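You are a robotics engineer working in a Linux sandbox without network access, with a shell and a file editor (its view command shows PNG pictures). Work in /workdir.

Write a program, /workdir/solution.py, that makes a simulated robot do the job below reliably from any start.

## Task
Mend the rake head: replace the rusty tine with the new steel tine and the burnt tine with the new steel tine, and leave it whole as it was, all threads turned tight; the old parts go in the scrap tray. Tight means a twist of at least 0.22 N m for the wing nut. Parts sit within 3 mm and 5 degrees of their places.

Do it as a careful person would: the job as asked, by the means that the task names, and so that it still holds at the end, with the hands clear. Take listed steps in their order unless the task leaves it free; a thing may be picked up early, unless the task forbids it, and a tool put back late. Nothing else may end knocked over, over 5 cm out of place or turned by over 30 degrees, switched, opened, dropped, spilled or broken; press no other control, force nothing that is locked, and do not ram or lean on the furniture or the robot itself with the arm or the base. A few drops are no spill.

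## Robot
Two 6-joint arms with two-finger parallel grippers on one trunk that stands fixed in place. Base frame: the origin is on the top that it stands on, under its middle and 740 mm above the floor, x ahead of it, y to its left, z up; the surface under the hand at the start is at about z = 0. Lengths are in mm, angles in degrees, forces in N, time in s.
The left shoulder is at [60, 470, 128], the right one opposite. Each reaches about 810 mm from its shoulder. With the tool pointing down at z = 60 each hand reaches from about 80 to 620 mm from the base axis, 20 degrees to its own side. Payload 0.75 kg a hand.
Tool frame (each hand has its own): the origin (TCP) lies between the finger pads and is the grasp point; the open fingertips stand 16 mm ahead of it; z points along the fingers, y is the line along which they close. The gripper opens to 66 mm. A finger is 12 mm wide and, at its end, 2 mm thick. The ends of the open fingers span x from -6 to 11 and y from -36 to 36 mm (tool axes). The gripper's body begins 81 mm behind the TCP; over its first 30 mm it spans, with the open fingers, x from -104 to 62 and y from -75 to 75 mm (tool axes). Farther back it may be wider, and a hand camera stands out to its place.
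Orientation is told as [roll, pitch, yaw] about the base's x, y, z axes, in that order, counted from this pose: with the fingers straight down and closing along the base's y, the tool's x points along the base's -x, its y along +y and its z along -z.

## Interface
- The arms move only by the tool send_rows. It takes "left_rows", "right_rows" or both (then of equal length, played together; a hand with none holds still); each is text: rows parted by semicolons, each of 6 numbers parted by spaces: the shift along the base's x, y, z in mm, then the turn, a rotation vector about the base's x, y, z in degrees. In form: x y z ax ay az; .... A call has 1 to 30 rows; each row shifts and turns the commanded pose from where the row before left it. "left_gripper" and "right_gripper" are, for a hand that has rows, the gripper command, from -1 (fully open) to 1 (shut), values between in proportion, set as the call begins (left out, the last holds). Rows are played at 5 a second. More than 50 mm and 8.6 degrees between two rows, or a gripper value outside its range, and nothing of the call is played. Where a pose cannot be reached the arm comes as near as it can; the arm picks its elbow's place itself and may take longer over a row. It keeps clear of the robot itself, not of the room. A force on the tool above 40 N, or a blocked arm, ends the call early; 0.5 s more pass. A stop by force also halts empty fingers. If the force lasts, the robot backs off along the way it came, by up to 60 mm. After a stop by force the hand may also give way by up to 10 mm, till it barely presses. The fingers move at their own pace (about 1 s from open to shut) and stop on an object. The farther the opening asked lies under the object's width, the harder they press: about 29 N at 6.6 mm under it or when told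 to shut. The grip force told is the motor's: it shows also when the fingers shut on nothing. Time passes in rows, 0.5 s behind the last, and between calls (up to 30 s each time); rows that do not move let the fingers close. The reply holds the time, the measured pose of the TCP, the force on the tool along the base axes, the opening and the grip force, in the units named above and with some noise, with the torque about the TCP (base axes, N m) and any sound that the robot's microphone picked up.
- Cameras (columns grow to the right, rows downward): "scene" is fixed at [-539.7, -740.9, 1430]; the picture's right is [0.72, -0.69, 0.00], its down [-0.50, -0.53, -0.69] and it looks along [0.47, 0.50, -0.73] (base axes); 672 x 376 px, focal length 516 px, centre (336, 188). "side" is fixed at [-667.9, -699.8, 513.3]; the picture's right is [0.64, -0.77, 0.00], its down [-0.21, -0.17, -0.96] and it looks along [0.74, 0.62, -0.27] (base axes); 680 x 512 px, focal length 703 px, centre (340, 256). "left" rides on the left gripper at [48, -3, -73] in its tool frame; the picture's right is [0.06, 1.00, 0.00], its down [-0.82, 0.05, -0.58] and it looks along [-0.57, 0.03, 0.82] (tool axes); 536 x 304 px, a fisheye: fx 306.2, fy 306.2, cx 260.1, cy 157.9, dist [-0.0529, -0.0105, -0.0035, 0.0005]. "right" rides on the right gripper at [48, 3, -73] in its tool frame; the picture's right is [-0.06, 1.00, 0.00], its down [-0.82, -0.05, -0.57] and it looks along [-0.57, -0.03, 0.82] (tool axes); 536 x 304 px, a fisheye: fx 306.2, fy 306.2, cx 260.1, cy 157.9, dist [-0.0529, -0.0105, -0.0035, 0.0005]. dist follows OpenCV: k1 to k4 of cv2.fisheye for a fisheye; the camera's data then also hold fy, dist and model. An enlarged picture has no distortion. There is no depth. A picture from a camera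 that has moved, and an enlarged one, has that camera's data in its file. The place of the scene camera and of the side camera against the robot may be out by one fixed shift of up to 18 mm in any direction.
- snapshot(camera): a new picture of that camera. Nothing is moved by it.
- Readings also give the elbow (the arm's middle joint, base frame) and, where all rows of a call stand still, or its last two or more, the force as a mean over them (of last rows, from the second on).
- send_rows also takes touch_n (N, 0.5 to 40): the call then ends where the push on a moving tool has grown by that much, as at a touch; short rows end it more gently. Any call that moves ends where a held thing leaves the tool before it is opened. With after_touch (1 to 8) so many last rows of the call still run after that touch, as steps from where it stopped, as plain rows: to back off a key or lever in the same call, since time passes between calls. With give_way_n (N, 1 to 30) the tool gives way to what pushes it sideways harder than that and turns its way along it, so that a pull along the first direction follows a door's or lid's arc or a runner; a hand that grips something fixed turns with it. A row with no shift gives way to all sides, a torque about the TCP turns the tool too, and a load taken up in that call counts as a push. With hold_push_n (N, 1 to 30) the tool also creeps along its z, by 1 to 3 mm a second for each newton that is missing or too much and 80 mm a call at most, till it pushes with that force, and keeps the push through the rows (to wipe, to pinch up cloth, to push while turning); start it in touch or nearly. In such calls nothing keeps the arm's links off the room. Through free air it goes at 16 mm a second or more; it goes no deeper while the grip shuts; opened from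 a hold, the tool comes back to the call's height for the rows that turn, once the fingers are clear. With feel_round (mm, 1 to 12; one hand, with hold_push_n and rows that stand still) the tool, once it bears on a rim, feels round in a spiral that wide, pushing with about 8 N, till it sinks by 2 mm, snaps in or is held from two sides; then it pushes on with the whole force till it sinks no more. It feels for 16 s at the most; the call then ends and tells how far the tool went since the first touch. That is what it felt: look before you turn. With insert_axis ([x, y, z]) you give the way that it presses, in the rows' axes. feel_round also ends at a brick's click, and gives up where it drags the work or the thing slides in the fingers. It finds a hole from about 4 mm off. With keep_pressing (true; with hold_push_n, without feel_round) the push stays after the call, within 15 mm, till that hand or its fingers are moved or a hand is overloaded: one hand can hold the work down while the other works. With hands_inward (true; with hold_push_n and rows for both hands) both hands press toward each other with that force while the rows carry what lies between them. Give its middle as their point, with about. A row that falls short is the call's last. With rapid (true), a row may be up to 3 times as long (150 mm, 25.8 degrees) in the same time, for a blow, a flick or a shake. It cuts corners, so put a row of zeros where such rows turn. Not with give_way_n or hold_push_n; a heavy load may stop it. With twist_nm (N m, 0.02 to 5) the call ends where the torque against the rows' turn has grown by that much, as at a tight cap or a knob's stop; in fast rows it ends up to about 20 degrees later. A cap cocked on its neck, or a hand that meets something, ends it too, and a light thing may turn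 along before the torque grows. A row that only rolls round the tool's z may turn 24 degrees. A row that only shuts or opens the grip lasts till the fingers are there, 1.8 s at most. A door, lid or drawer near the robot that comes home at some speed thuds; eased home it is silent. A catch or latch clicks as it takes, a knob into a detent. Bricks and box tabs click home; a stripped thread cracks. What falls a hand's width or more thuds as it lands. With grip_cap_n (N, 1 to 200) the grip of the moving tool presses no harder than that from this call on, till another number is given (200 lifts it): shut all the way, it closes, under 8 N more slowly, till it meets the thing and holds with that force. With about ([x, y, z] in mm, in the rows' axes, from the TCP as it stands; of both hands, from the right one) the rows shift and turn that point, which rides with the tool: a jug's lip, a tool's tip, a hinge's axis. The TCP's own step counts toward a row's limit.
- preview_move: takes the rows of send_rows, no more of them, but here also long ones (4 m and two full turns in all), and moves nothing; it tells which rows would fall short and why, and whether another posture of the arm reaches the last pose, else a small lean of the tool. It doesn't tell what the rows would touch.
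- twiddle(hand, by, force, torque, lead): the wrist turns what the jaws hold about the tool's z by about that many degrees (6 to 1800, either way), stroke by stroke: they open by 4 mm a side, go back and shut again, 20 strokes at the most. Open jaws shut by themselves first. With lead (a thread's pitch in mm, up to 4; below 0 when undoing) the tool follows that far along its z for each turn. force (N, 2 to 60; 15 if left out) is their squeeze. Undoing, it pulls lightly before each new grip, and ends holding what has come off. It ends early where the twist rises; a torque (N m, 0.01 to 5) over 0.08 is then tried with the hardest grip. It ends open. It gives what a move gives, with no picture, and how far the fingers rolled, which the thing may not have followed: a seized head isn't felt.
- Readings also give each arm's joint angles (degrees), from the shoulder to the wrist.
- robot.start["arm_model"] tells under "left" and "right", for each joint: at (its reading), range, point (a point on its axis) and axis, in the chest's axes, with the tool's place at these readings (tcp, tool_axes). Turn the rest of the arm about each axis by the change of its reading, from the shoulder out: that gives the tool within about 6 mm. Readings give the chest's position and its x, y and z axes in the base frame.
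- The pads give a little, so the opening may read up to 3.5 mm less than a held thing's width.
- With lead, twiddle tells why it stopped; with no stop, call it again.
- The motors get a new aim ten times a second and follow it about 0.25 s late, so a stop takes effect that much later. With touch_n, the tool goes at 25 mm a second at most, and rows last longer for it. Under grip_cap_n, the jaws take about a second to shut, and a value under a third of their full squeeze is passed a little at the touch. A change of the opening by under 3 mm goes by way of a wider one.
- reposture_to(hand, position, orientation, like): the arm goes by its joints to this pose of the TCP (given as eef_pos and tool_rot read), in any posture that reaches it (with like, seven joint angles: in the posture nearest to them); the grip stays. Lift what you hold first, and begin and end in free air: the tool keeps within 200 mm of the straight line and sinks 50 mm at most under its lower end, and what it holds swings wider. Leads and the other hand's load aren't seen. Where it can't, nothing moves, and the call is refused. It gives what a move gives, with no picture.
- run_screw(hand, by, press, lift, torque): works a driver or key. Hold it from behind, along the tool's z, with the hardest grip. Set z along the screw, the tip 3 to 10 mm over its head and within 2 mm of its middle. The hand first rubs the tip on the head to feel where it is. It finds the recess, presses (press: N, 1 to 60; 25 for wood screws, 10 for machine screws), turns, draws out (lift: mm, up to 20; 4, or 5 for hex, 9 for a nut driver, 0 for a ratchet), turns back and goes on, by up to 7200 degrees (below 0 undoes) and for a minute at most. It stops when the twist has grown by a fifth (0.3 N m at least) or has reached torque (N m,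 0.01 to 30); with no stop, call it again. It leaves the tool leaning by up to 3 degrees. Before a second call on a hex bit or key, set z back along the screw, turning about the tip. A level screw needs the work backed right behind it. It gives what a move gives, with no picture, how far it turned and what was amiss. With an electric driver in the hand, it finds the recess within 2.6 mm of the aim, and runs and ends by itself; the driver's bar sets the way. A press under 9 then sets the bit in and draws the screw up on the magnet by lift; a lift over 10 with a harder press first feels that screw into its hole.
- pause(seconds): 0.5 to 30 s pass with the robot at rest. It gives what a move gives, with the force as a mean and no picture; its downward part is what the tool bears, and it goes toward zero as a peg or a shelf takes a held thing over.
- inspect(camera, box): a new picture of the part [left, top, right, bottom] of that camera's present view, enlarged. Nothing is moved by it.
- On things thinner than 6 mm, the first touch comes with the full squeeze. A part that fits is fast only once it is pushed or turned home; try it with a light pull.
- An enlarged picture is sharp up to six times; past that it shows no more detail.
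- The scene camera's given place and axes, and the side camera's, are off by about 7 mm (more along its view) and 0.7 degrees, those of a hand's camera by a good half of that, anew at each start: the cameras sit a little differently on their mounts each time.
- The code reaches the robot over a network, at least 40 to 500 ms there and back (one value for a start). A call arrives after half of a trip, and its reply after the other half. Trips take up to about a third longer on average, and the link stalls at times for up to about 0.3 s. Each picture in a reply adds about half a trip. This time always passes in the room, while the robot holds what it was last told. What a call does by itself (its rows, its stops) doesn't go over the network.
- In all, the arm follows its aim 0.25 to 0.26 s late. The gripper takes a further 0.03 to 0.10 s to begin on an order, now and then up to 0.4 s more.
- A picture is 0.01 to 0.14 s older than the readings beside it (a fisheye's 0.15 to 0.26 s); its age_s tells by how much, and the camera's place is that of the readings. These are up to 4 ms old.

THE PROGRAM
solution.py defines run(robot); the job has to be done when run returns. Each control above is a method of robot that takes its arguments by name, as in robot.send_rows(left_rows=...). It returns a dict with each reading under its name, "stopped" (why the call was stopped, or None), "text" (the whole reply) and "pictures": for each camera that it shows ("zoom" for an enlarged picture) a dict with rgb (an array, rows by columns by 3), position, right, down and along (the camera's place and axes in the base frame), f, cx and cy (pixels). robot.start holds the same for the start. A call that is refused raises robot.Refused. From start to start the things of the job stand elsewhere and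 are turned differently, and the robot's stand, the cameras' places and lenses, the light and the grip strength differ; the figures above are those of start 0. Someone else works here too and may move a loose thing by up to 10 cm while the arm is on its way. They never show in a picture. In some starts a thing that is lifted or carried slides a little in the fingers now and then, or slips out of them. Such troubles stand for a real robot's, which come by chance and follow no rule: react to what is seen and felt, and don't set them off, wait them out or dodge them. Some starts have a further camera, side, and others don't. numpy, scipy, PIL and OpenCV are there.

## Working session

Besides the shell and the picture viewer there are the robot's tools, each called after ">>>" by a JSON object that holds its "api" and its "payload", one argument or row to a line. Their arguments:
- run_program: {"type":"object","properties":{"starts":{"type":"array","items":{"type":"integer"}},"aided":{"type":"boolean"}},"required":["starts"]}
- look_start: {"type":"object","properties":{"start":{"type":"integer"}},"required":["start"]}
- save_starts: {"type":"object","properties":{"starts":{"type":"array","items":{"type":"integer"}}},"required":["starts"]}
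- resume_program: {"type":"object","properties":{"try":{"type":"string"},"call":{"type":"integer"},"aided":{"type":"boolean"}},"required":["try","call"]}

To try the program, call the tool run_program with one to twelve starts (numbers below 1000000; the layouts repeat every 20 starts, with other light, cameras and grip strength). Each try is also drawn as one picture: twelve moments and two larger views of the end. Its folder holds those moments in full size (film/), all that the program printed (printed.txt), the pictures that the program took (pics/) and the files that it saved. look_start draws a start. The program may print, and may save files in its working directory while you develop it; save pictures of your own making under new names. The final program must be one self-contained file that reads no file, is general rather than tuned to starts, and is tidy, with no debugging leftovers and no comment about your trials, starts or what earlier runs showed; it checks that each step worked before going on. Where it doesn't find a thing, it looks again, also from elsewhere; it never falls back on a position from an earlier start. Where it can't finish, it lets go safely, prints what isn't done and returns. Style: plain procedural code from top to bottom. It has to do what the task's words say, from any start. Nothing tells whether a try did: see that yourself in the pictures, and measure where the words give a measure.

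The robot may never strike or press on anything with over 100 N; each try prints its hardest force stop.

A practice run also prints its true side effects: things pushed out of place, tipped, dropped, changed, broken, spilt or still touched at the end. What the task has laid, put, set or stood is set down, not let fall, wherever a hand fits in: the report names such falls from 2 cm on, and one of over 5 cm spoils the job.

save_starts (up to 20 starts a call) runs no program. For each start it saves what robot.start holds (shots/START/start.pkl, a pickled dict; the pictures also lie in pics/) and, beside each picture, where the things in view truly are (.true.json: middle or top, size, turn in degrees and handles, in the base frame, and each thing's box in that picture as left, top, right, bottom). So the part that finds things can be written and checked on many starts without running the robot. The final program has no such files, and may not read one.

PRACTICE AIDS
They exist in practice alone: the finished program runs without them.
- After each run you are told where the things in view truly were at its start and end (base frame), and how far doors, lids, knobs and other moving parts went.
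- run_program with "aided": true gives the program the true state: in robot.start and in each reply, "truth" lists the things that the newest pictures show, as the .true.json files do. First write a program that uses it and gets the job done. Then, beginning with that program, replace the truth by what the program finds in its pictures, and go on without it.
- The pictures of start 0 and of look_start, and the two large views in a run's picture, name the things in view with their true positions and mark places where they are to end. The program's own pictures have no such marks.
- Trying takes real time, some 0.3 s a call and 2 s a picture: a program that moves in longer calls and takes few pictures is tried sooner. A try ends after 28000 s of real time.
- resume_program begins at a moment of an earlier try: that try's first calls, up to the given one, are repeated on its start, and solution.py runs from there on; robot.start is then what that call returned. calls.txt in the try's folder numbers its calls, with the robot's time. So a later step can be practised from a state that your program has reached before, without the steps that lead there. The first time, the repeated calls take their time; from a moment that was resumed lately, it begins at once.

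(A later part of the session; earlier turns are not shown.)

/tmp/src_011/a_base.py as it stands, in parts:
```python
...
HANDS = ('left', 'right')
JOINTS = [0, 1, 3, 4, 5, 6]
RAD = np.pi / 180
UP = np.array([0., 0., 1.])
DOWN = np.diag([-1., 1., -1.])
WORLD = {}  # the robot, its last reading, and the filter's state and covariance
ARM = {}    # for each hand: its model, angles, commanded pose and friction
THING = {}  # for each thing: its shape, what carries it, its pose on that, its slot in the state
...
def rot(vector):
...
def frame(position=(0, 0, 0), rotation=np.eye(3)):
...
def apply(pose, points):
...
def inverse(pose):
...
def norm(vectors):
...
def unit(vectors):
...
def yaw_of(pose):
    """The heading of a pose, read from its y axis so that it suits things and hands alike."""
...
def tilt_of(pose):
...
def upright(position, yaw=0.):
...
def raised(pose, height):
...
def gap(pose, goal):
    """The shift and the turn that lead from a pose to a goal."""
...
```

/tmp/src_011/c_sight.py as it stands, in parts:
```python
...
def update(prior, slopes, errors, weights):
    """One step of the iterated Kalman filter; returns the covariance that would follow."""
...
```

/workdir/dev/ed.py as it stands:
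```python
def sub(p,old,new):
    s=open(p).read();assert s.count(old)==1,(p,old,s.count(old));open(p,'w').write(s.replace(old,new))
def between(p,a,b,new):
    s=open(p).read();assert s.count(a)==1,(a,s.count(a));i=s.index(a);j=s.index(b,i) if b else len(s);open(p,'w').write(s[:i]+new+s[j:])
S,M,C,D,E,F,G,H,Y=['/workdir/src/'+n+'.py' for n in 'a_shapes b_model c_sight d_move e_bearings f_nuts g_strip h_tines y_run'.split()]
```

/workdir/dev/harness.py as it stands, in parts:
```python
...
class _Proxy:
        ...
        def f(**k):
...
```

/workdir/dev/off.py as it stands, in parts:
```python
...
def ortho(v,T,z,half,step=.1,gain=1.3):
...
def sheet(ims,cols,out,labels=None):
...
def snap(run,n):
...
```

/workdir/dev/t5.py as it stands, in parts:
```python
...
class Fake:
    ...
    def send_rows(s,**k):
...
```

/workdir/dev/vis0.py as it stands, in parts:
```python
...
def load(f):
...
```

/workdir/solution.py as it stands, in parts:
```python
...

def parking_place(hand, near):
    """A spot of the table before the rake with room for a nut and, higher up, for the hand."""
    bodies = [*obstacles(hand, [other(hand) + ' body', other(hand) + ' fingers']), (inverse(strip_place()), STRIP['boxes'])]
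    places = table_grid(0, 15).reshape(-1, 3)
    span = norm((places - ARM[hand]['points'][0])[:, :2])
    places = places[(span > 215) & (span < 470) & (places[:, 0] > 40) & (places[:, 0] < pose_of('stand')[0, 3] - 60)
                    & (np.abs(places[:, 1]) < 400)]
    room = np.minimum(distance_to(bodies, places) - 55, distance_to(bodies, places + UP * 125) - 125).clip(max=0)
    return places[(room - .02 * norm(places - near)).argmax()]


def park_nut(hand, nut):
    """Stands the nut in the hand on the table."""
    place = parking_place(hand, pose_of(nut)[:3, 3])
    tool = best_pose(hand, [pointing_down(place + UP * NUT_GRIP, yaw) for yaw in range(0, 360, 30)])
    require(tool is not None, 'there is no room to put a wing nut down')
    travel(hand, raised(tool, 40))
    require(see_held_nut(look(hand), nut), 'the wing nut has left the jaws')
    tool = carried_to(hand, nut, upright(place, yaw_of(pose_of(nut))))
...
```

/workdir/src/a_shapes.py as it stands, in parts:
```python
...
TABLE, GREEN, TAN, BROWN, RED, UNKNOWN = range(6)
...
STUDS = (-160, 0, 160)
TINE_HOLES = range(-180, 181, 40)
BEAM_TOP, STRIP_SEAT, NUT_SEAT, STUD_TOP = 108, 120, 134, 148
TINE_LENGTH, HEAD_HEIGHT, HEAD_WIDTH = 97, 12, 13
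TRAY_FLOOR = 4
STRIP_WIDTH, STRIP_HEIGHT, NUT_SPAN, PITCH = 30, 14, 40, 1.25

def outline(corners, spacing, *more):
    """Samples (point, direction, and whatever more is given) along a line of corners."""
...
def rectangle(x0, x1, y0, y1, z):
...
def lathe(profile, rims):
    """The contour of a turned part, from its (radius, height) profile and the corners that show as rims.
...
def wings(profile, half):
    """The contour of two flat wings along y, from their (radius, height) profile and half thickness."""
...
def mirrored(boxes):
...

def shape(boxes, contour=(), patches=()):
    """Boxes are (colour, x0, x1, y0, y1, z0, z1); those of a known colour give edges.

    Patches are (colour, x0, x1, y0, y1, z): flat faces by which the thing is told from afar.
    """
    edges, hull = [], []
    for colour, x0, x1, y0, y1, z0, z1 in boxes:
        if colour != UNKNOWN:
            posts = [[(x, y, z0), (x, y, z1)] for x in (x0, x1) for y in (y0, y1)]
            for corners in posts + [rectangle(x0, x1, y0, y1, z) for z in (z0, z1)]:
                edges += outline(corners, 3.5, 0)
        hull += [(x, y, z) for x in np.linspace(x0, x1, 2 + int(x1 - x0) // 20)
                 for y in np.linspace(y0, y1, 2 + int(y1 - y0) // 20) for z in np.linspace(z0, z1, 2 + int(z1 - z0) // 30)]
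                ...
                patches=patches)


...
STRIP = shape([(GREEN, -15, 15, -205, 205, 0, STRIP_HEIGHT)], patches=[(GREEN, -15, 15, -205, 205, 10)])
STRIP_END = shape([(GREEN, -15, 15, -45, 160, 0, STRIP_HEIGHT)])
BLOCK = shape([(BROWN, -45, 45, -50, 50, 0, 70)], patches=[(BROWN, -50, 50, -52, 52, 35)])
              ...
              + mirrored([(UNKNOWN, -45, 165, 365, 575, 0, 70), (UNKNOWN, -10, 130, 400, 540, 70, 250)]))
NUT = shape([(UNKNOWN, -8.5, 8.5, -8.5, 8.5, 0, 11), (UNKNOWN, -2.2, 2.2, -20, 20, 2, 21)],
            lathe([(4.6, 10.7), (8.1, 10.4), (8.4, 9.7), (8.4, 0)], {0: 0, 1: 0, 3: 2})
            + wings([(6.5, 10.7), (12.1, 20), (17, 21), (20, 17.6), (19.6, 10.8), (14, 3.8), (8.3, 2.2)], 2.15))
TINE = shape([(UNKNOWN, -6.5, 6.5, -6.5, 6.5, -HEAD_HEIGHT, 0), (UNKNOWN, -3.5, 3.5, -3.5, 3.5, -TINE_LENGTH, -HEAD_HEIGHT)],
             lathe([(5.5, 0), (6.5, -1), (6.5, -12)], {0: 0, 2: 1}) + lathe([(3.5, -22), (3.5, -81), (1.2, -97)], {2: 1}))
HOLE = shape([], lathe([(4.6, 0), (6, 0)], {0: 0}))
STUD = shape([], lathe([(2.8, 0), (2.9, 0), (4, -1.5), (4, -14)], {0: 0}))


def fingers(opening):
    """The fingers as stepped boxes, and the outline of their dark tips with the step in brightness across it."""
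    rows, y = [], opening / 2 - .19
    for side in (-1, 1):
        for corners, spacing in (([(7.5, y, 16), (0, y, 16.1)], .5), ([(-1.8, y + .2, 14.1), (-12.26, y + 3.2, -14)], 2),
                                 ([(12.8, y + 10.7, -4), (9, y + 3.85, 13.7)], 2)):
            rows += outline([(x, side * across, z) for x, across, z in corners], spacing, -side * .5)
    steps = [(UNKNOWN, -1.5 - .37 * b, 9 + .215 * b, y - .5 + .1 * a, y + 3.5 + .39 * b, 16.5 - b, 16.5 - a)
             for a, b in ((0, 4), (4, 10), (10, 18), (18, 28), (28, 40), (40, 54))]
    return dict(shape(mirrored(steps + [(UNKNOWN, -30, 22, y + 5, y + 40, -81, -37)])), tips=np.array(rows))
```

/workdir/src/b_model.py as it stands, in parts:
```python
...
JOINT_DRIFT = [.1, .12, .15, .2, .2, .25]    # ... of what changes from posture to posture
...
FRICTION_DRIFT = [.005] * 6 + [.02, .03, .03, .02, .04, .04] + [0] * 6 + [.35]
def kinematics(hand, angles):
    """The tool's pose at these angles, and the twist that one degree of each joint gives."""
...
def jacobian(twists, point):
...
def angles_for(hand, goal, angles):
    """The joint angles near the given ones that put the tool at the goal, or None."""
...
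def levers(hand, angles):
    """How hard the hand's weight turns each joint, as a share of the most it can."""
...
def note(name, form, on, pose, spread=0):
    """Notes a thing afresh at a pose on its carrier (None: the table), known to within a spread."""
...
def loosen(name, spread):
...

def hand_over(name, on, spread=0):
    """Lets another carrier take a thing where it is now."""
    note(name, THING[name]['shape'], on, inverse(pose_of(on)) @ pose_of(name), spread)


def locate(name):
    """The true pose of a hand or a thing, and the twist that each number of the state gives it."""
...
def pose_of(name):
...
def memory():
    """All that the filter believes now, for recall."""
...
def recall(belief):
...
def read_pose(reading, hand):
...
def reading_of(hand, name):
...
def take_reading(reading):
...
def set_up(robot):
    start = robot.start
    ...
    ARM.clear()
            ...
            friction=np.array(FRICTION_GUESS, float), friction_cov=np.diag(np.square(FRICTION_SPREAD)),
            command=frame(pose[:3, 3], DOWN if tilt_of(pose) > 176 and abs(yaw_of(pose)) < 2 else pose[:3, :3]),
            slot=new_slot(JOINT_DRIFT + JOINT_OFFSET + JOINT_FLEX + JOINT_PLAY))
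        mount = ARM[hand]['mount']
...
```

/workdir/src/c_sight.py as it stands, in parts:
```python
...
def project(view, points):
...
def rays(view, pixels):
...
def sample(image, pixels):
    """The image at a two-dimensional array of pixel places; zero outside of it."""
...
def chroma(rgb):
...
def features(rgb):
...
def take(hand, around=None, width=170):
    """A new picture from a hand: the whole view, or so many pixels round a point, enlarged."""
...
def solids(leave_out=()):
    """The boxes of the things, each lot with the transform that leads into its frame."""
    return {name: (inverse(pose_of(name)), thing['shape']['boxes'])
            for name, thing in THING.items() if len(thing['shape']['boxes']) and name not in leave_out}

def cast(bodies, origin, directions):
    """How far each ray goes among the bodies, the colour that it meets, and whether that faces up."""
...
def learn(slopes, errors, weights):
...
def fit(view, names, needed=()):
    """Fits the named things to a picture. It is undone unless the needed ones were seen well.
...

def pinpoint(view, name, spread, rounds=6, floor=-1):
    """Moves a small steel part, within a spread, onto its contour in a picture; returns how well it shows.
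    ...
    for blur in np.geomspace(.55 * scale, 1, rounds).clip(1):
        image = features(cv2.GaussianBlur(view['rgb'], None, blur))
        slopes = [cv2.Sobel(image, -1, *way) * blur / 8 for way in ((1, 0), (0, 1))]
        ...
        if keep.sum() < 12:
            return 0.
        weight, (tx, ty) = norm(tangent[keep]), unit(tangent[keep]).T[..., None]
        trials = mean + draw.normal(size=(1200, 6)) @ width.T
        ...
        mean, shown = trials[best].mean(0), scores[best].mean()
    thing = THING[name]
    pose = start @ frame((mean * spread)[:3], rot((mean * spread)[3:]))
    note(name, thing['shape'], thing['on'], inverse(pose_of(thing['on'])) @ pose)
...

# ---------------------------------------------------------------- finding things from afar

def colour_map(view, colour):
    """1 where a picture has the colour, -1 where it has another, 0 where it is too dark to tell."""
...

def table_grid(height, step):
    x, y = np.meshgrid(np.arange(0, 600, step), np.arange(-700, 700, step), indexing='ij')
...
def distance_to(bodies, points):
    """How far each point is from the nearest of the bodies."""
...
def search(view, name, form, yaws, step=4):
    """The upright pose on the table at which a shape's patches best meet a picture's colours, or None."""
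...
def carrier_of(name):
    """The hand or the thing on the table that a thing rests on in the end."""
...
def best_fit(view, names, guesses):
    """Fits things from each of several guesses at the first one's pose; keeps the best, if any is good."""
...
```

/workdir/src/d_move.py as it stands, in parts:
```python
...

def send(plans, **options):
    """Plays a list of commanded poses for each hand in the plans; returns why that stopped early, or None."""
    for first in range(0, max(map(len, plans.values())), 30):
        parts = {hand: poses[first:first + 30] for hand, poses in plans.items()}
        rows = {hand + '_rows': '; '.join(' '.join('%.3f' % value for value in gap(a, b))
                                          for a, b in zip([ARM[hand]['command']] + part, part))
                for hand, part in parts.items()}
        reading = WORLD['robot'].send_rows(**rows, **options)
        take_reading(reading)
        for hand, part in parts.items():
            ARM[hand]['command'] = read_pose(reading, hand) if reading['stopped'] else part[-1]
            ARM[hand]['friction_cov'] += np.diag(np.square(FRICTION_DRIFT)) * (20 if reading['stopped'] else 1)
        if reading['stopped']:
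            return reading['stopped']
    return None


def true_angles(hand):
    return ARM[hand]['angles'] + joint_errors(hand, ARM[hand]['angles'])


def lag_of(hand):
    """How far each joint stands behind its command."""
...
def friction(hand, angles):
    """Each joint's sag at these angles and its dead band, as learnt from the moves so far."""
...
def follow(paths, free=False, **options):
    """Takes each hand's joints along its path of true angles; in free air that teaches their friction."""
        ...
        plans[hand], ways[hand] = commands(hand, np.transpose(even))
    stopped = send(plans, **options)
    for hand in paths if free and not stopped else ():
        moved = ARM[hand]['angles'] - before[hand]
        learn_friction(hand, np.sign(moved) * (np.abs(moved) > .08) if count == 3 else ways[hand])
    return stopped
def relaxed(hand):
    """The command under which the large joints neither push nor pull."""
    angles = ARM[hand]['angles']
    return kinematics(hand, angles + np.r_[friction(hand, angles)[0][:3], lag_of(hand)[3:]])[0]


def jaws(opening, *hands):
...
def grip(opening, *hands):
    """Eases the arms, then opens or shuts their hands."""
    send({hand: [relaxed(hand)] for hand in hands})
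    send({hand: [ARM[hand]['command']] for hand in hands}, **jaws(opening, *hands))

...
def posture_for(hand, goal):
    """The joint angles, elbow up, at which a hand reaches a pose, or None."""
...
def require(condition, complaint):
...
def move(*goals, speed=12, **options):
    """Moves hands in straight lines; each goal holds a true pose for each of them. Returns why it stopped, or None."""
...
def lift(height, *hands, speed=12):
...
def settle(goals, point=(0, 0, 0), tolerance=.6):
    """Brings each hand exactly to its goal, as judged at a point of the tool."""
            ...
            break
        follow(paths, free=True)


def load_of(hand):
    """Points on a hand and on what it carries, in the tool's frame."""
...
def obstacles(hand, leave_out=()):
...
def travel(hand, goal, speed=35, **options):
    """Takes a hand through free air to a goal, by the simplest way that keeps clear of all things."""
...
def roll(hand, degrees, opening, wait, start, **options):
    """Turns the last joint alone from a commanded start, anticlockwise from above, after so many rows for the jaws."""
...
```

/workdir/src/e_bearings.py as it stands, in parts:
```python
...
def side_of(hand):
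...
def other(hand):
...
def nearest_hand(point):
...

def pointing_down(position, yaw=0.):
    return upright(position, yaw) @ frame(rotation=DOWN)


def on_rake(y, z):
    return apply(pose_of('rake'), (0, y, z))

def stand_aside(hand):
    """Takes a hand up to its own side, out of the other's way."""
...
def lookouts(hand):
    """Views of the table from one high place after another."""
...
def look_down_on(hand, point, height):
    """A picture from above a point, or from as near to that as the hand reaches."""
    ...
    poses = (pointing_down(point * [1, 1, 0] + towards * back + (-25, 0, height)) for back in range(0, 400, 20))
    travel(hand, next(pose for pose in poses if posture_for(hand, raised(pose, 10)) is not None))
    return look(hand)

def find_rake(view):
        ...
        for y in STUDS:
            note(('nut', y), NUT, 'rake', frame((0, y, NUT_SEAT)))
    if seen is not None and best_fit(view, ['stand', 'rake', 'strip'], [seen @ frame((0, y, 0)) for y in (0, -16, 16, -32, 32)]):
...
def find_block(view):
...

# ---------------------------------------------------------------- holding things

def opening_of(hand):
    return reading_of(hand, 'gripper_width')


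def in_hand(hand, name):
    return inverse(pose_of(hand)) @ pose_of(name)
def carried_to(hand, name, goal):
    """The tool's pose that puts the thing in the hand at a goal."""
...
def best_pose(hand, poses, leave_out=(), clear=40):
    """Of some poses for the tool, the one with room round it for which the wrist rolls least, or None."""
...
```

```bash
cd /workdir/dev; cat > t16.py <<'E'
from off import *
def data(run,h):
    L=pickle.load(open('/workdir/runs/%s/log.pkl'%run,'rb'))
    n0=[int(f[-8:-4]) for f in sorted(glob.glob('/workdir/runs/%s/s*.pkl'%run))][0];snap(run,n0)
    cmd=ARM[h]['command'];out=[];stops=0
    for e in L[n0:]:
        r=e['r']
        if e['name']!='send_rows' or h+'_rows' not in e['args']: continue
        rows=np.array([[float(x) for x in row.split()] for row in e['args'][h+'_rows'].split(';')])
        for q in rows: cmd=frame(cmd[:3,3]+q[:3],rot(q[3:])@cmd[:3,:3])
        m=read_pose(r,h)
        if r['stopped']: break
        a=angles_for(h,m,np.array(r[h+'_joint angles'])[JOINTS]);aim=angles_for(h,cmd,a)
        if aim is None: continue
        p,tw=kinematics(h,a);J=jacobian(tw,p[:3,3]);J[:3]/=RAD*1000
        out.append((aim-a,J,np.r_[r[h+'_force'],r[h+'_wrist_torque']],levers(h,a)))
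    return out
for run in ('013_start31','013_start27'):
  for h in HANDS:
    D=data(run,h)
    for name,M in (('full',lambda J:np.linalg.inv(J.T)[:3]),('pinv',lambda J:np.linalg.pinv(J[:3].T)),('damp',lambda J:np.linalg.solve(J@J.T+np.diag([1e-3]*6),J)[:3]),('damp2',lambda J:np.linalg.solve(J@J.T+np.diag([0,0,0,1,1,1]),J)[:3])):
        A=[];b=[]
        for lag,J,w,lev in D:
            m=M(J);Ji=np.linalg.inv(J)[:,:3]/RAD/1000
            A.append(np.hstack([m*lag,m,m*lev,m[:,1:2]*Ji[1],m[:,2:3]*Ji[2],m[:,4:5]*Ji[4],m[:,:1]*Ji[0]]));b.append(w[:3])
        A=np.vstack(A);b=np.concatenate(b);c=np.linalg.lstsq(A,b,rcond=1e-5)[0]
        print(run,h,name,'K',c[:6],'resid',np.std((b-A@c).reshape(-1,3),0),'sd',np.std(b.reshape(-1,3),0))
E
python3 t16.py
```

```text
013_start31 left full K [-0.72 -2.06 -1.31 28.69  2.43  0.09] resid [1.9  3.21 2.33] sd [2.81 5.35 2.93]
013_start31 left pinv K [ -0.84  -2.64  -5.39  -2.19  -3.2  265.42] resid [1.65 2.89 2.72] sd [2.81 5.35 2.93]
013_start31 left damp K [-0.75 -2.19 -1.42 28.92  2.43  0.1 ] resid [1.94 3.29 2.28] sd [2.81 5.35 2.93]
013_start31 left damp2 K [-0.92 -2.94 -2.92 -1.04 -3.78  0.14] resid [1.85 3.26 2.86] sd [2.81 5.35 2.93]
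013_start31 right full K [-0.75 -1.23 -0.73 23.73 -0.54  0.09] resid [1.59 2.73 2.87] sd [2.12 3.96 4.7 ]
013_start31 right pinv K [  -0.76   -2.17   -3.95   -1.7    -2.09 2129.6 ] resid [1.45 2.62 2.27] sd [2.12 3.96 4.7 ]
013_start31 right damp K [-0.77 -1.29 -0.8  25.61 -0.61  0.09] resid [1.6  2.76 2.82] sd [2.12 3.96 4.7 ]
013_start31 right damp2 K [-0.95 -1.97 -2.26 -2.25 -2.32  0.04] resid [1.43 2.74 2.16] sd [2.12 3.96 4.7 ]
013_start27 left full K [-0.96 -2.08 -1.77 16.38 -0.19 -0.09] resid [2.04 2.12 2.11] sd [3.07 2.97 3.8 ]
013_start27 left pinv K [-1.31 -2.66 -4.62 -0.87 -2.56 33.8 ] resid [1.22 1.53 1.86] sd [3.07 2.97 3.8 ]
013_start27 left damp K [-0.97 -2.13 -1.83 17.35 -0.22 -0.09] resid [2.04 2.12 2.09] sd [3.07 2.97 3.8 ]
013_start27 left damp2 K [-1.14 -2.65 -3.08 -1.69 -2.8  -0.3 ] resid [1.42 1.63 1.89] sd [3.07 2.97 3.8 ]
013_start27 right full K [  0.3   -1.55  -1.44 -24.26   2.95  -0.02] resid [2.21 3.64 2.97] sd [4.29 7.66 3.58]
013_start27 right pinv K [  -1.02   -2.41   -9.35    0.26   -7.13 1395.35] resid [2.25 3.65 2.71] sd [4.29 7.66 3.58]
013_start27 right damp K [  0.39  -1.77  -1.61 -27.28   3.09  -0.01] resid [2.29 3.81 2.93] sd [4.29 7.66 3.58]
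013_start27 right damp2 K [-0.33 -2.52 -4.91 -1.56 -8.17 -0.28] resid [2.36 3.54 3.07] sd [4.29 7.66 3.58]
```

```bash
cd /workdir/dev; grep -h " pin .*nut" ../runs/01[3]_start*/trace.txt | awk '{print $7,$5}' | sort | awk '{a[$1]=a[$1]" "$2} END{for(k in a)print k":"a[k]}' | sed 's/0\././g'; grep -n "pin.*mark" ../runs/013_start31/trace.txt | cut -c1-120; cat > t14.py <<'E'
from off import *
ims=[]
for n,y in ((334,-100),(272,-20),(273,-20),(340,-100)):
    try: v=snap('013_start31',n)
    except Exception as e: print(n,e);continue
    ims.append(ortho(v,pose_of('rake')@frame((0,y,0)),108,10,.05,1))
sheet(ims,4,'a.png')
L=pickle.load(open('/workdir/runs/013_start31/log.pkl','rb'))
print(sorted({str([t.get('centre'),t.get('top'),t['yaw']]) for e in L for t in e['r'].get('truth',[]) if t['name']=='scrap tray'}))
print([t for t in L[3]['r']['truth'] if t['name'] not in('steel tine','wing nut')])
E
python3 t14.py; cat ../runs/013_start31/printed.txt | tail -5; ls ../runs/013_start31/s02[67]*
```

```text
rake: .27 .28 .29 .35 .35 .36 .36 .36 .37 .40 .40 .45 .45 .47 .48 .50 .54 .54 .54 .55 .55 .56 .56 .57 .57 .57 .58 .59 .59 .59 .60 .60 .60 .61 .61 .61 .61 .61 .62 .62 .62 .62 .62 .62 .62 .62 .63 .63 .63 .63 .63 .63 .63 .63 .63 .64 .64 .64 .64 .65 .65 .65 .66 .66 .66 .66 .67 .67 .67 .68 .68 .68 .69 .70 .70 .71
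left: .50 .51 .53 .56 .56 .57 .62 .62
None: .55 .57 .58 .59 .59 .60 .63 .65
right: .50 .51 .51 .53 .57 .58 .59 .61
268: 200  pin view200 mark 0.51 on rake [ -2.1  158.94 148.  ] [0. 0. 0.]
272: 202  pin view202 mark 0.62 on rake [  -2.05 -160.12  148.  ] [0. 0. 0.]
280: 208  pin view208 mark 0.62 on rake [ -0.72 159.42 148.  ] [0. 0. 0.]
282: 209  pin view209 mark 0.62 on rake [  -0.66 -160.1   148.  ] [0. 0. 0.]
292: 215  pin view215 mark 0.65 on left end [ 0.27 -0.21 14.  ] [0. 0. 0.]
294: 216  pin view216 mark 0.64 on right end [-0.19 -0.92 14.  ] [0. 0. 0.]
299: 218  pin view218 mark 0.79 on left end [-0.03 -0.05 14.  ] [0. 0. 0.]
301: 219  pin view219 mark 0.75 on right end [ 0.06 -0.04 14.  ] [0. 0. 0.]
311: 224  pin view224 mark 0.83 on strip [ -0.11 158.38  14.  ] [0. 0. 0.]
313: 225  pin view225 mark 0.84 on strip [   0.03 -160.13   14.  ] [0. 0. 0.]
399: 269  pin view269 mark 0.41 on rake [  0.36 -19.78 108.  ] [0. 0. 0.]
484: 334  pin view334 mark 0.31 on rake [  -0.1  -101.08  108.  ] [0. 0. 0.]
272 [Errno 2] No such file or directory: '/workdir/runs/013_start31/s0272.pkl'
273 [Errno 2] No such file or directory: '/workdir/runs/013_start31/s0273.pkl'
['[None, [260.0, -365.0, 4.0], -90.0]', '[None, [261.0, -359.0, 4.0], -89.0]']
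[{'name': 'keeper strip', 'centre': [260.0, 0.0, 127.0], 'size': [410.0, 30.0, 14.0], 'yaw': -90.0, 'tilt': 0, 'foot_top_z': [120.0, 134.0]}, {'name': 'rusty tine', 'centre': [260.0, -20.0, 72.0], 'size': [13.0, 13.0, 97.0], 'yaw': -90.0, 'tilt': 0, 'foot_top_z': [23.0, 120.0]}, {'name': 'burnt tine', 'centre': [260.0, -100.0, 72.0], 'size': [13.0, 13.0, 97.0], 'yaw': -90.0, 'tilt': 0, 'foot_top_z': [23.0, 120.0]}, {'name': 'scrap tray', 'top': [260.0, -365.0, 4.0], 'size': [148.0, 138.0], 'yaw': -90.0}]
RuntimeError: a new tine is not where it was
../runs/013_start31/s0260.pkl
../runs/013_start31/s0266.pkl
../runs/013_start31/s0268.pkl
../runs/013_start31/s0269.pkl
../runs/013_start31/s0275.pkl
../runs/013_start31/s0277.pkl
../runs/013_start31/s0279.pkl
```

View /workdir/pics/a.png

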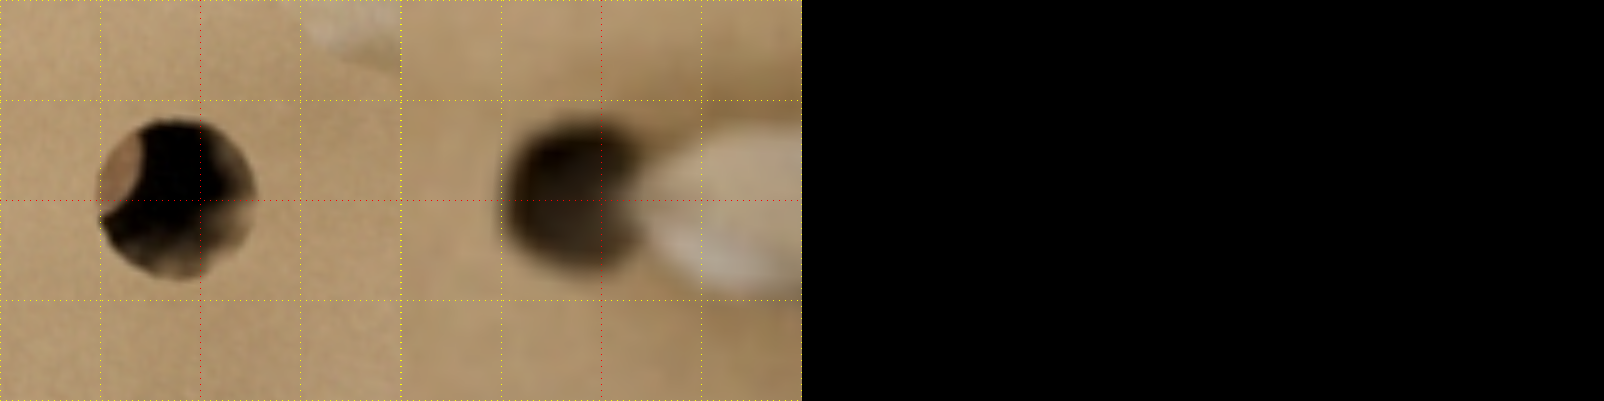

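```bash
cd /workdir; cp -r src /workdir/dev/src_013; cd dev; cat > e7.py <<'E'
from ed import *
# ---- shapes
between(S,'def shape(','STAND = ','''def shape(boxes, contour=(), **more):
    """Boxes are (colour, x0, x1, y0, y1, z0, z1); those of a known colour give edges. A shape may also have

    patches: flat faces (colour, x0, x1, y0, y1, z) by which it is told from afar;
    shows: the score from which its contour counts as seen;  grip: the opening that is read while it is held;
    rests: its poses when it lies along y on a level surface.
    """
    edges, hull = [], []
    for colour, x0, x1, y0, y1, z0, z1 in boxes:
        if colour != UNKNOWN:
            posts = [[(x, y, z0), (x, y, z1)] for x in (x0, x1) for y in (y0, y1)]
            for corners in posts + [rectangle(x0, x1, y0, y1, z) for z in (z0, z1)]:
                edges += outline(corners, 3.5, 0)
        hull += [(x, y, z) for x in np.linspace(x0, x1, 2 + int(x1 - x0) // 20)
                 for y in np.linspace(y0, y1, 2 + int(y1 - y0) // 20) for z in np.linspace(z0, z1, 2 + int(z1 - z0) // 30)]
    return dict(more, boxes=np.array(boxes, float), edges=np.array(edges), hull=np.array(hull), contour=np.array(contour))


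''')
sub(S,"STRIP_END = shape([(GREEN, -15, 15, -45, 160, 0, STRIP_HEIGHT)])","STRIP_END = shape([(GREEN, -15, 15, -45, 160, 0, STRIP_HEIGHT)], grip=29)")
between(S,'NUT = shape(','def fingers(','''NUT = shape([(UNKNOWN, -8.5, 8.5, -8.5, 8.5, 0, 11), (UNKNOWN, -2.2, 2.2, -20, 20, 2, 21)],
            lathe([(4.6, 10.7), (8.1, 10.4), (8.4, 9.7), (8.4, 0)], {0: 0, 1: 0, 3: 2})
            + wings([(6.5, 10.7), (12.1, 20), (17, 21), (20, 17.6), (19.6, 10.8), (14, 3.8), (8.3, 2.2)], 2.15),
            shows=.42, grip=37.3,
            rests=[upright((0, 0, 0), yaw) @ rest for yaw in (0, 180, 25, 205, -25, 155) for rest in (
                frame(), frame((-10, 0, 12.5), rot((0, 120, 0))),
                *[frame((-10, 0, 8.4), rot((0, 90, 0)) @ rot(UP * roll)) for roll in (-18, 18)])])
TINE = shape([(UNKNOWN, -6.5, 6.5, -6.5, 6.5, -HEAD_HEIGHT, 0), (UNKNOWN, -3.5, 3.5, -3.5, 3.5, -TINE_LENGTH, -HEAD_HEIGHT)],
             lathe([(5.5, 0), (6.5, -1), (6.5, -12)], {0: 0, 2: 1}) + lathe([(3.5, -22), (3.5, -81), (1.2, -97)], {2: 1}),
             shows=.36, grip=11.5,
             rests=[upright((0, 0, 0), yaw) @ frame((0, y, 7), rot((-87.5, 0, 0))) for y in (43, 35, 51) for yaw in (0, 180)])
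STRIP_HOLE = shape([], lathe([(4.6, 0), (6, 0)], {0: 0}), shows=.42)
BEAM_HOLE = shape([], lathe([(4, 0), (6, 0)], {0: 0}), shows=.42)
STUD = shape([], lathe([(2.8, 0), (2.9, 0), (4, -1.5), (4, -14)], {0: 0}), shows=.42)


''')
sub(S,'''STRIP_WIDTH, STRIP_HEIGHT, NUT_SPAN, PITCH = 30, 14, 40, 1.25''','STRIP_HEIGHT, PITCH = 14, 1.25')
sub(S,'TINE_LENGTH, HEAD_HEIGHT, HEAD_WIDTH = 97, 12, 13','TINE_LENGTH, HEAD_HEIGHT = 97, 12')
sub(S,'return dict(shape(mirrored(steps + [(UNKNOWN, -30, 22, y + 5, y + 40, -81, -37)])), tips=np.array(rows))',
      'return shape(mirrored(steps + [(UNKNOWN, -30, 22, y + 5, y + 40, -81, -37)]), tips=np.array(rows))')
# ---- model
sub(M,'''def hand_over(name, on, spread=0):
    """Lets another carrier take a thing where it is now."""
    note(name, THING[name]['shape'], on, inverse(pose_of(on)) @ pose_of(name), spread)
''','''def unsettle(hand, millimetres):
    """Makes the filter less sure of where a hand truly is."""
    slot = ARM[hand]['slot'][:6]
    WORLD['cov'][slot, slot] += np.square(JOINT_DRIFT) * millimetres ** 2


def put(name, on, pose):
    """Notes a known thing on a carrier, at a pose in the base frame."""
    note(name, THING[name]['shape'], on, inverse(pose_of(on)) @ pose)


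def lose(name):
    """Notes that a thing has to be searched for, beginning where it was last."""
    put(name, None, pose_of(name))
    THING[name]['lost'] = True


def whereabouts(name):
    return 'lost' if 'lost' in THING[name] else THING[name]['on'] or 'table'
''')
sub(M,'''            command=frame(pose[:3, 3], DOWN if tilt_of(pose) > 176 and abs(yaw_of(pose)) < 2 else pose[:3, :3]),
''','''            command=frame(pose[:3, 3] + UP * 3, DOWN) if tilt_of(pose) > 176 and abs(yaw_of(pose)) < 2 else pose, eased=False,
''')
# ---- sight
sub(C,"if len(thing['shape']['boxes']) and name not in leave_out}","if len(thing['shape']['boxes']) and name not in leave_out and 'lost' not in thing}")
between(C,'def pinpoint(','        image = features(cv2.Gauss','''def pinpoint(view, form, start, spread, floor):
    """How well a small part's contour meets a picture, and at which pose within a spread round a start.

    Whatever of it is below the floor is taken as hidden.
    """
    contour, spread = form['contour'], np.array(spread, float)
    eye, draw = view['pose'][:3, 3], np.random.default_rng(0)
    scale = view['f'] / norm(start[:3, 3] - eye)
    mean, width, shown = np.zeros(6), np.eye(6), 0.
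    for blur in np.geomspace(.55 * scale, 1, 7).clip(1):
''')
sub(C,'''            return 0.
''','''            return 0., start
''')
between(C,'''    thing = THING[name]
    pose = start @''','# ---------------------------------------------------------------- finding things from afar','''    return shown, start @ frame((mean * spread)[:3], rot((mean * spread)[3:]))


def spot(view, form, guesses, spread, floor=-1):
    """The pose at which a picture shows a small part, sought from one guess after another; or None."""
    score, pose = form['shows'], None
    for guess in guesses:
        score, pose = max((score, pose), pinpoint(view, form, guess, spread, floor), key=lambda trial: trial[0])
        if score > .52:
            break
    return pose


def see(view, name, guesses, spread, floor=-1):
    """Spots a part and notes it where it shows, on the same carrier; returns whether it does."""
    pose = spot(view, THING[name]['shape'], guesses, spread, floor)
    if pose is not None:
        put(name, THING[name]['on'], pose)
    return pose is not None


def confirm(view, name, point, seen, depth=np.inf):
    """Tells the filter where a point of a thing shows: well across the line of sight, to within a depth along it."""
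    pose, effect = locate(name)
    axes = np.linalg.svd([seen - view['pose'][:3, 3]])[2]
    error = axes @ (seen - apply(pose, point))
    unsettle(view['hand'], .7 * norm(error[1:]))
    learn(axes @ jacobian(effect - locate(view['hand'] + ' camera')[1], seen)[:3], error, 1 / np.square([depth, .2, .2]))
    view['pose'] = pose_of(view['hand'] + ' camera')


def anchor(view, name, form, point, floor=-1):
    """Spots a stud, a hole or a head at a point of a thing and tells the filter; returns whether it shows."""
    pose = spot(view, form, [pose_of(name) @ frame(point)], [2.5, 2.5, 0, 0, 0, 0], floor)
    if pose is not None:
        confirm(view, name, point, pose[:3, 3])
    return pose is not None


def look(hand, needed=()):
    """Takes a picture and fits the wooden parts and the open fingers; view['good'] tells if the needed ones showed."""
    view, names = take(hand), [name for name in solids() if len(THING[name]['shape']['edges'])]
    view['good'] = fit(view, names + [hand + ' fingers'] * (reading_of(hand, 'grasp_force') < 3), needed)
    return view


''')
sub(C,'''def table_grid(''','''def share_in(view, colour, points):
    """The share of these points that have a colour, of those that the hands do not hide."""
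    eye, pixels = view['pose'][:3, 3], project(view, points)
    in_hands = solids([name for name in THING if carrier_of(name) not in HANDS] + [view['hand'] + ' body'])
    free = cast(in_hands.values(), eye, unit(points - eye))[0] > norm(points - eye) - 1
    evidence = sample(colour_map(view, colour), pixels[None])[0][free]
    return (evidence > .5).sum() / max((np.abs(evidence) > .5).sum(), len(points) / 5)


def oddities(view):
    """Where something small stands out from a plain, level surface, and which way it is longest."""
    plain = cv2.medianBlur(view['rgb'].astype(np.uint8), 31).astype(np.float32)
    odd = norm(features(cv2.GaussianBlur(view['rgb'], None, 1)) - features(plain)) > .2
    pixels, eye = np.argwhere(odd)[:, ::-1], view['pose'][:3, 3]
    directions = rays(view, pixels)
    reach, colour, level = cast(solids([view['hand'] + ' body']).values(), eye, directions)
    odd[odd] = (colour != UNKNOWN) & level
    labels = cv2.connectedComponents(cv2.dilate(odd.astype(np.uint8), np.ones((5, 5))))[1][tuple(pixels.T[::-1])]
    for label in np.unique(labels[labels > 0]):
        part = (labels == label) & (colour != UNKNOWN) & level
        height = np.median(eye[2] + reach[part] * directions[part, 2])
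        points = eye + directions[part] * ((height + 6 - eye[2]) / directions[part, 2:])
        middle = points.mean(0)
        if 60 < part.sum() * (norm(middle - eye) / view['f']) ** 2 < 2500 and part.sum() > 8:
            _, sizes, axes = np.linalg.svd(points - middle, full_matrices=False)
            yield upright((*middle[:2], height), np.arctan2(-axes[0, 0], axes[0, 1]) / RAD), 3.5 * sizes[0] / part.sum() ** .5


def table_grid(''')
# ---- moving
between(D,'def send(','def true_angles(','''def send(plans, **options):
    """Plays a list of commanded poses for each hand in the plans; returns why that stopped early, or None."""
    jumps = {hand: gap(ARM[hand]['command'], poses[0]) for hand, poses in plans.items()}
    count = int(max(max(norm(jump[:3]) / 48, norm(jump[3:]) / 8.4) for jump in jumps.values())) + 1
    plans = {hand: [frame(ARM[hand]['command'][:3, 3] + jump[:3] * f, rot(jump[3:] * f) @ ARM[hand]['command'][:3, :3])
                    for f in np.arange(1, count) / count] + plans[hand] for hand, jump in jumps.items()}
    for first in range(0, max(map(len, plans.values())), 30):
        parts = {hand: poses[first:first + 30] for hand, poses in plans.items()}
        rows = {hand + '_rows': '; '.join(' '.join('%.3f' % value for value in gap(a, b))
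                                          for a, b in zip([ARM[hand]['command']] + part, part))
                for hand, part in parts.items()}
        reading = WORLD['robot'].send_rows(**rows, **options)
        take_reading(reading)
        for hand, part in parts.items():
            ARM[hand].update(command=read_pose(reading, hand) if reading['stopped'] else part[-1], eased=bool(reading['stopped']))
            ARM[hand]['friction_cov'] += np.diag(np.square(FRICTION_DRIFT)) * (100 if reading['stopped'] else 1)
        if reading['stopped']:
            return reading['stopped']
    return None


''')
sub(D,'''    stopped = send(plans, **options)
    for hand in paths if''','''    stopped = send(plans, **options)
    if free and any(reading_of(hand, 'force')[2] > 14 for hand in paths):
        stopped = stopped or 'a hand bears on something'
    for hand in paths if''')
sub(D,'''    angles = ARM[hand]['angles']
    return kinematics(hand, angles + np.r_[friction(hand, angles)[0][:3], lag_of(hand)[3:]])[0]
''','''    if ARM[hand]['eased']:
        return ARM[hand]['command']
    angles = ARM[hand]['angles']
    return kinematics(hand, angles + np.r_[friction(hand, angles)[0][:3], lag_of(hand)[3:]])[0]


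def press_depth(hand):
    """How far a hand may aim beyond a surface to bear on it lightly: the nearer its shoulder, the stiffer it is."""
    return min(8, 1.5 + 4 * (norm((pose_of(hand)[:3, 3] - ARM[hand]['points'][0])[:2]) / 430) ** 3)
''')
sub(D,'''    send({hand: [relaxed(hand)] for hand in hands})
    send({hand''','''    if not all(ARM[hand]['eased'] for hand in hands):
        send({hand: [relaxed(hand)] for hand in hands})
    send({hand''')
sub(D,'''        follow(paths, free=True)


''','''        require(not follow(paths, free=True), 'a hand met something')


def set_down(goals):
    """Lowers hands till what they hold has just reached the table."""
    for _ in range(3):
        if move({hand: raised(goal, -1) for hand, goal in goals.items()}, speed=4) or all(
                pose_of(hand)[2, 3] < goal[2, 3] + 2.5 or reading_of(hand, 'force')[2] > 8 for hand, goal in goals.items()):
            break


''')
# ---- bearings
sub(E,'''def stand_aside(hand):''','''def leaning(position, yaw, lean):
    """Pointing down, but with the wrist leaning to the camera's side."""
    return upright(position, yaw) @ frame(rotation=rot((0, -lean, 0)) @ DOWN)


def heading(direction):
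    return np.arctan2(direction[1], direction[0]) / RAD


def stand_aside(hand):''')
sub(E,'''def pointing_down(position, yaw=0.):
    return upright(position, yaw) @ frame(rotation=DOWN)


''','')
sub(E,'''def leaning(position, yaw, lean):
    """Pointing down, but with the wrist leaning to the camera's side."""''','''def pointing_down(position, yaw=0., lean=0.):
    """A pose of the tool; its wrist may lean to the camera's side."""''')
sub(E,'''    travel(hand, next(pose for pose in poses if posture_for(hand, raised(pose, 10)) is not None))
''','''    pose = next((pose for pose in poses if posture_for(hand, raised(pose, 10)) is not None), None)
    require(pose is not None, 'there is no place to look from')
    travel(hand, pose)
''')
sub(E,'''            note(('nut', y), NUT, 'rake', frame((0, y, NUT_SEAT)))''','''            note(('nut', y), NUT, 'rake', frame((0, y, NUT_SEAT)), [0, 0, .3, 0, 0, 0])''')
between(E,'# ---------------------------------------------------------------- holding things','def in_hand(','''def views_round(point):
    """Pictures from above a point, and then of the whole table."""
    nearest = nearest_hand(point)
    yield look_down_on(nearest, point * [1, 1, 0] + (-40 if point[0] > 170 else 130 - point[0], 0, 0), 290)
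    for hand in (nearest, other(nearest)):
        for view in lookouts(hand):
            fit(view, ['stand', 'rake'])
            yield view


def find_again(name, seats):
    """Finds a lost nut or tine: in the seat (carrier, poses, floor) that it was over, or lying somewhere."""
    form, last = THING[name]['shape'], pose_of(name)[:3, 3]
    for on, poses, floor in seats:
        place = (pose_of(on) @ poses[0])[:3, 3]
        if norm((place - last)[:2]) < 20:
            hand = nearest_hand(place)
            look_down_on(hand, place, 235)
            view = take(hand, place)
            pose = spot(view, form, [pose_of(on) @ pose for pose in poses], [2.5, 2.5, 1, 1.5, 1.5, 10], floor)
            if pose is not None:
                seen = inverse(pose_of(on)) @ pose
                return note(name, form, on, upright((*poses[0][:2, 3], seen[2, 3]), yaw_of(seen)))
    length = np.ptp(form['hull'], axis=0).max()
    for view in views_round(last):
        places = [place for place, size in oddities(view) if .5 * length < size < 1.4 * length and 0 < place[0, 3] < 600]
        for place in sorted(places, key=lambda place: norm((place[:3, 3] - last)[:2]))[:3]:
            closer = take(view['hand'], place[:3, 3], int(length) + 30)
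            pose = spot(closer, form, [place @ rest for rest in form['rests']], [3, 3, 3, 3, 3, 6])
            if pose is not None:
                return put(name, None, pose)
    require(False, 'a part is nowhere to be seen')


# ---------------------------------------------------------------- holding things

def opening_of(hand):
    return reading_of(hand, 'gripper_width')


def holds(hand, form):
    return abs(opening_of(hand) - form['grip']) < 2.8 and reading_of(hand, 'grasp_force') > 3


def carried_by(hand):
    return [name for name, thing in THING.items() if thing['on'] == hand and 'grip' in thing['shape']]


def expect(name, seen, complaint):
    """Gives a thing up for lost unless it was seen."""
    if not seen:
        lose(name)
    require(seen, complaint)


def pitch_of(held):
    """The lean of the tool at which a part that it holds like this stands upright."""
    return np.arctan2(-held[0, 2], -held[2, 2]) / RAD


def pitched(pose, height, pitches):
    """A held part's pose, and that pose as it would be after swinging about the line between the jaws."""
    pivot = apply(pose, UP * height)
    return [frame(pivot, rot((0, pitch, 0))) @ frame(-pivot) @ pose for pitch in pitches]


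''')
open(E,'a').write('''def parking_place(hand, near):
    """A spot of the table before the rake with room for a part and, higher up, for the hand."""
    bodies = [*obstacles(hand, [other(hand) + ' body', other(hand) + ' fingers']), (inverse(strip_place()), STRIP['boxes'])]
    places = table_grid(0, 15).reshape(-1, 3)
    span = norm((places - ARM[hand]['points'][0])[:, :2])
    places = places[(span > 215) & (span < 470) & (places[:, 0] > 40) & (places[:, 0] < pose_of('stand')[0, 3] - 60)
                    & (np.abs(places[:, 1]) < 400)]
    room = np.minimum(distance_to(bodies, places) - 55, distance_to(bodies, places + UP * 125) - 125).clip(max=0)
    return places[(room - .02 * norm(places - near)).argmax()]


def strip_place():
    """Where the keeper strip is to lie meanwhile: alongside the rake and midway between the arms."""
    stand = pose_of('stand')
    return upright(apply(stand, (-125, inverse(stand)[1, 3], 0)), yaw_of(stand))


''')
E
python3 e7.py
cat > ../src/f_nuts.py <<'E'
# ---------------------------------------------------------------- the wing nuts

NUT_OPEN = 54   # the opening that clears the wings
NUT_GRIP = 18   # the TCP's height over the nut's foot
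WING_TIPS = 14  # their height over it
THREAD = 8.4    # how far a nut rises before it is off the thread


def nut_grasps(nut, height=0):
    """The tool's poses with the jaws at a nut's wing tips; for one on its side the hand leans along with it."""
    pose = pose_of(nut)
    if tilt_of(pose) < 45:
        return [pointing_down(pose[:3, 3] + UP * (NUT_GRIP + height), yaw_of(pose) + flip) for flip in (0, 180)]
    place = [*apply(pose, UP * WING_TIPS)[:2], apply(pose, NUT['contour'][:, :3])[:, 2].min() + 7.5 + height]
    return [pointing_down(place, heading(-pose[:, 2]), 45) @ frame(-PINCH)]


def nearest_nut_grasp(hand, nut, height=0):
    return min(nut_grasps(nut, height), key=lambda pose: norm(gap(pose_of(hand), pose)[3:]))


def nut_height(nut):
    return (inverse(pose_of('rake')) @ pose_of(nut))[2, 3] - NUT_SEAT


def see_nut(view, nut):
    """Finds a nut near its noted place, at any heading; on its stud it also tells the filter where the rake is."""
    start = pose_of(nut)
    guesses = [upright(start[:3, 3], yaw) @ frame(rotation=start[:3, :3]) for yaw in range(0, 180, 30)]
    if whereabouts(nut) != 'rake':
        return see(view, nut, guesses, [2.5, 2.5, 2, 3, 3, 10])
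    pose = spot(view, NUT, guesses, [2.5, 2.5, 1.5, 0, 0, 10])
    if pose is not None:
        confirm(view, nut, (0, 0, 0), pose[:3, 3], 1.5)
        THING[nut]['pose'] = THING[nut]['pose'] @ upright((0, 0, 0), yaw_of(pose) - yaw_of(start))
    return pose is not None


def see_held_nut(view, nut):
    hand = view['hand']
    guesses = [pose_of(hand) @ pose for pose in pitched(THING[nut]['pose'], WING_TIPS, (0, 15, -15, 30, -30, 45, -45))]
    require(holds(hand, NUT) and see(view, nut, guesses, [2, .7, 2.5, 2, 6, 6]), 'a wing nut does not show in the jaws')


def find_nut(nut):
    if whereabouts(nut) == 'lost':
        poses = [upright((0, nut[1], NUT_SEAT + height), yaw) for height in (8, 4, 0) for yaw in range(0, 180, 30)]
        find_again(nut, [('rake', poses, -1)])
        loosen(nut, [0, 0, 1, 0, 0, 0])


def reach_round_nut(hand, nut, grasp):
    """Brings the open jaws from above to either side of a nut's wing tips."""
    stand_aside(other(hand))
    travel(hand, raised(grasp, 45), **jaws(NUT_OPEN, hand))
    expect(nut, see_nut(look(hand), nut), 'a wing nut is not where it was')
    settle({hand: nearest_nut_grasp(hand, nut, 28)}, tolerance=1.5)
    require(not move({hand: nearest_nut_grasp(hand, nut, 1)}, speed=7, free=True), 'a hand met something at a wing nut')
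    centre_on_nut(hand, nut)


def centre_on_nut(hand, nut):
    loosen('rake', [.3, .3, .05, 0, 0, .05])
    expect(nut, see_nut(look(hand), nut), 'a wing nut does not show between the jaws')
    settle({hand: nearest_nut_grasp(hand, nut)}, tolerance=.7)


def wrist_roll(hand, angles=None):
    """The last joint's angle, counted anticlockwise from above."""
    angles = ARM[hand]['angles'] if angles is None else angles
    return angles[5] * np.sign(kinematics(hand, angles)[1][5, 5])


def rolled_most_nearly(hand, poses, degrees):
    rolls = [(abs(wrist_roll(hand, angles) - degrees), k) for k, pose in enumerate(poses)
             if (angles := posture_for(hand, pose)) is not None]
    require(rolls, 'a stud is out of reach')
    return poses[min(rolls)[1]]


def stroke(hand, nut, way, press=0, **options):
    """Grips a nut and turns it as far as the wrist's quarter turn that way; returns why that stopped early, or None."""
    before = wrist_roll(hand)
    stopped = roll(hand, way * 90 - before, 0, 2, raised(relaxed(hand), -press), **options)
    turned = (wrist_roll(hand) - before) * (opening_of(hand) > 30)
    rise = np.clip(PITCH * turned / 360, -max(nut_height(nut), 0), max(THREAD + 1 - nut_height(nut), 0))
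    THING[nut]['pose'] = THING[nut]['pose'] @ upright(UP * rise, turned)
    loosen(nut, [0, 0, .15 if way > 0 else .4, 0, 0, 0])
    return stopped


def swing_back(hand, way):
    roll(hand, -way * 180, NUT_OPEN, 1, relaxed(hand))


def unscrew(hand, nut):
    """Turns a nut off its stud and lifts it clear."""
    reach_round_nut(hand, nut, rolled_most_nearly(hand, nut_grasps(nut), -60))
    risen = nut_height(nut)
    for count in range(1, 30):
        before = nut_height(nut)
        stroke(hand, nut, 1)
        risen, held = risen + nut_height(nut) - before, holds(hand, NUT)
        if held and (risen > THREAD or nut_height(nut) > THREAD + .8) and lift_nut(hand, nut):
            return
        swing_back(hand, 1)
        if count in (1, 4, 8) or not held or risen > THREAD - .7:
            centre_on_nut(hand, nut)
    require(False, 'a wing nut does not come off')


def lift_nut(hand, nut):
    """Pulls lightly at a nut and lifts it if it is off the thread; else leaves the hand where it was."""
    start, pull = pose_of(hand), 3 + press_depth(hand)
    lift(pull, hand, speed=3)
    if pose_of(hand)[2, 3] - start[2, 3] < .4 * pull:
        move({hand: start}, speed=5)
        return False
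    note(nut, NUT, hand, frame(UP * NUT_GRIP, DOWN))
    move({hand: raised(start, 32)}, speed=8)
    see_held_nut(look(hand), nut)
    return True


def standing_pose(nut, place, yaw):
    """The tool's pose that sets the nut in it on the table, as nearly upright as the hand may lean there."""
    held = THING[nut]['pose']
    tool = pointing_down((0, 0, 0), yaw, np.clip(pitch_of(held), -32, 45))
    points = apply(tool @ held, NUT['contour'][:, :3])
    return frame(place - [*(tool @ held)[:2, 3], points[:, 2].min()]) @ tool


def park_nut(hand, nut):
    """Stands the nut in the hand on the table."""
    stand_aside(other(hand))
    place = parking_place(hand, on_rake(nut[1], 0))
    tool = best_pose(hand, [standing_pose(nut, place, yaw) for yaw in range(0, 360, 30)])
    require(tool is not None, 'there is no room to put a wing nut down')
    travel(hand, raised(tool, 40))
    see_held_nut(look(hand), nut)
    tool = standing_pose(nut, place, yaw_of(tool))
    settle({hand: raised(tool, 14)}, tolerance=2)
    set_down({hand: tool})
    require(holds(hand, NUT), 'a wing nut has left the jaws')
    grip(NUT_OPEN, hand)
    put(nut, None, upright(pose_of(nut)[:3, 3] * [1, 1, 0], yaw_of(pose_of(nut))))
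    lift(40, hand)
    expect(nut, see_nut(look(hand), nut) and tilt_of(pose_of(nut)) < 15, 'a wing nut does not stand where it was put')


def pick_up_nut(hands, nut):
    """Takes a loose nut with the first of these hands that reaches it."""
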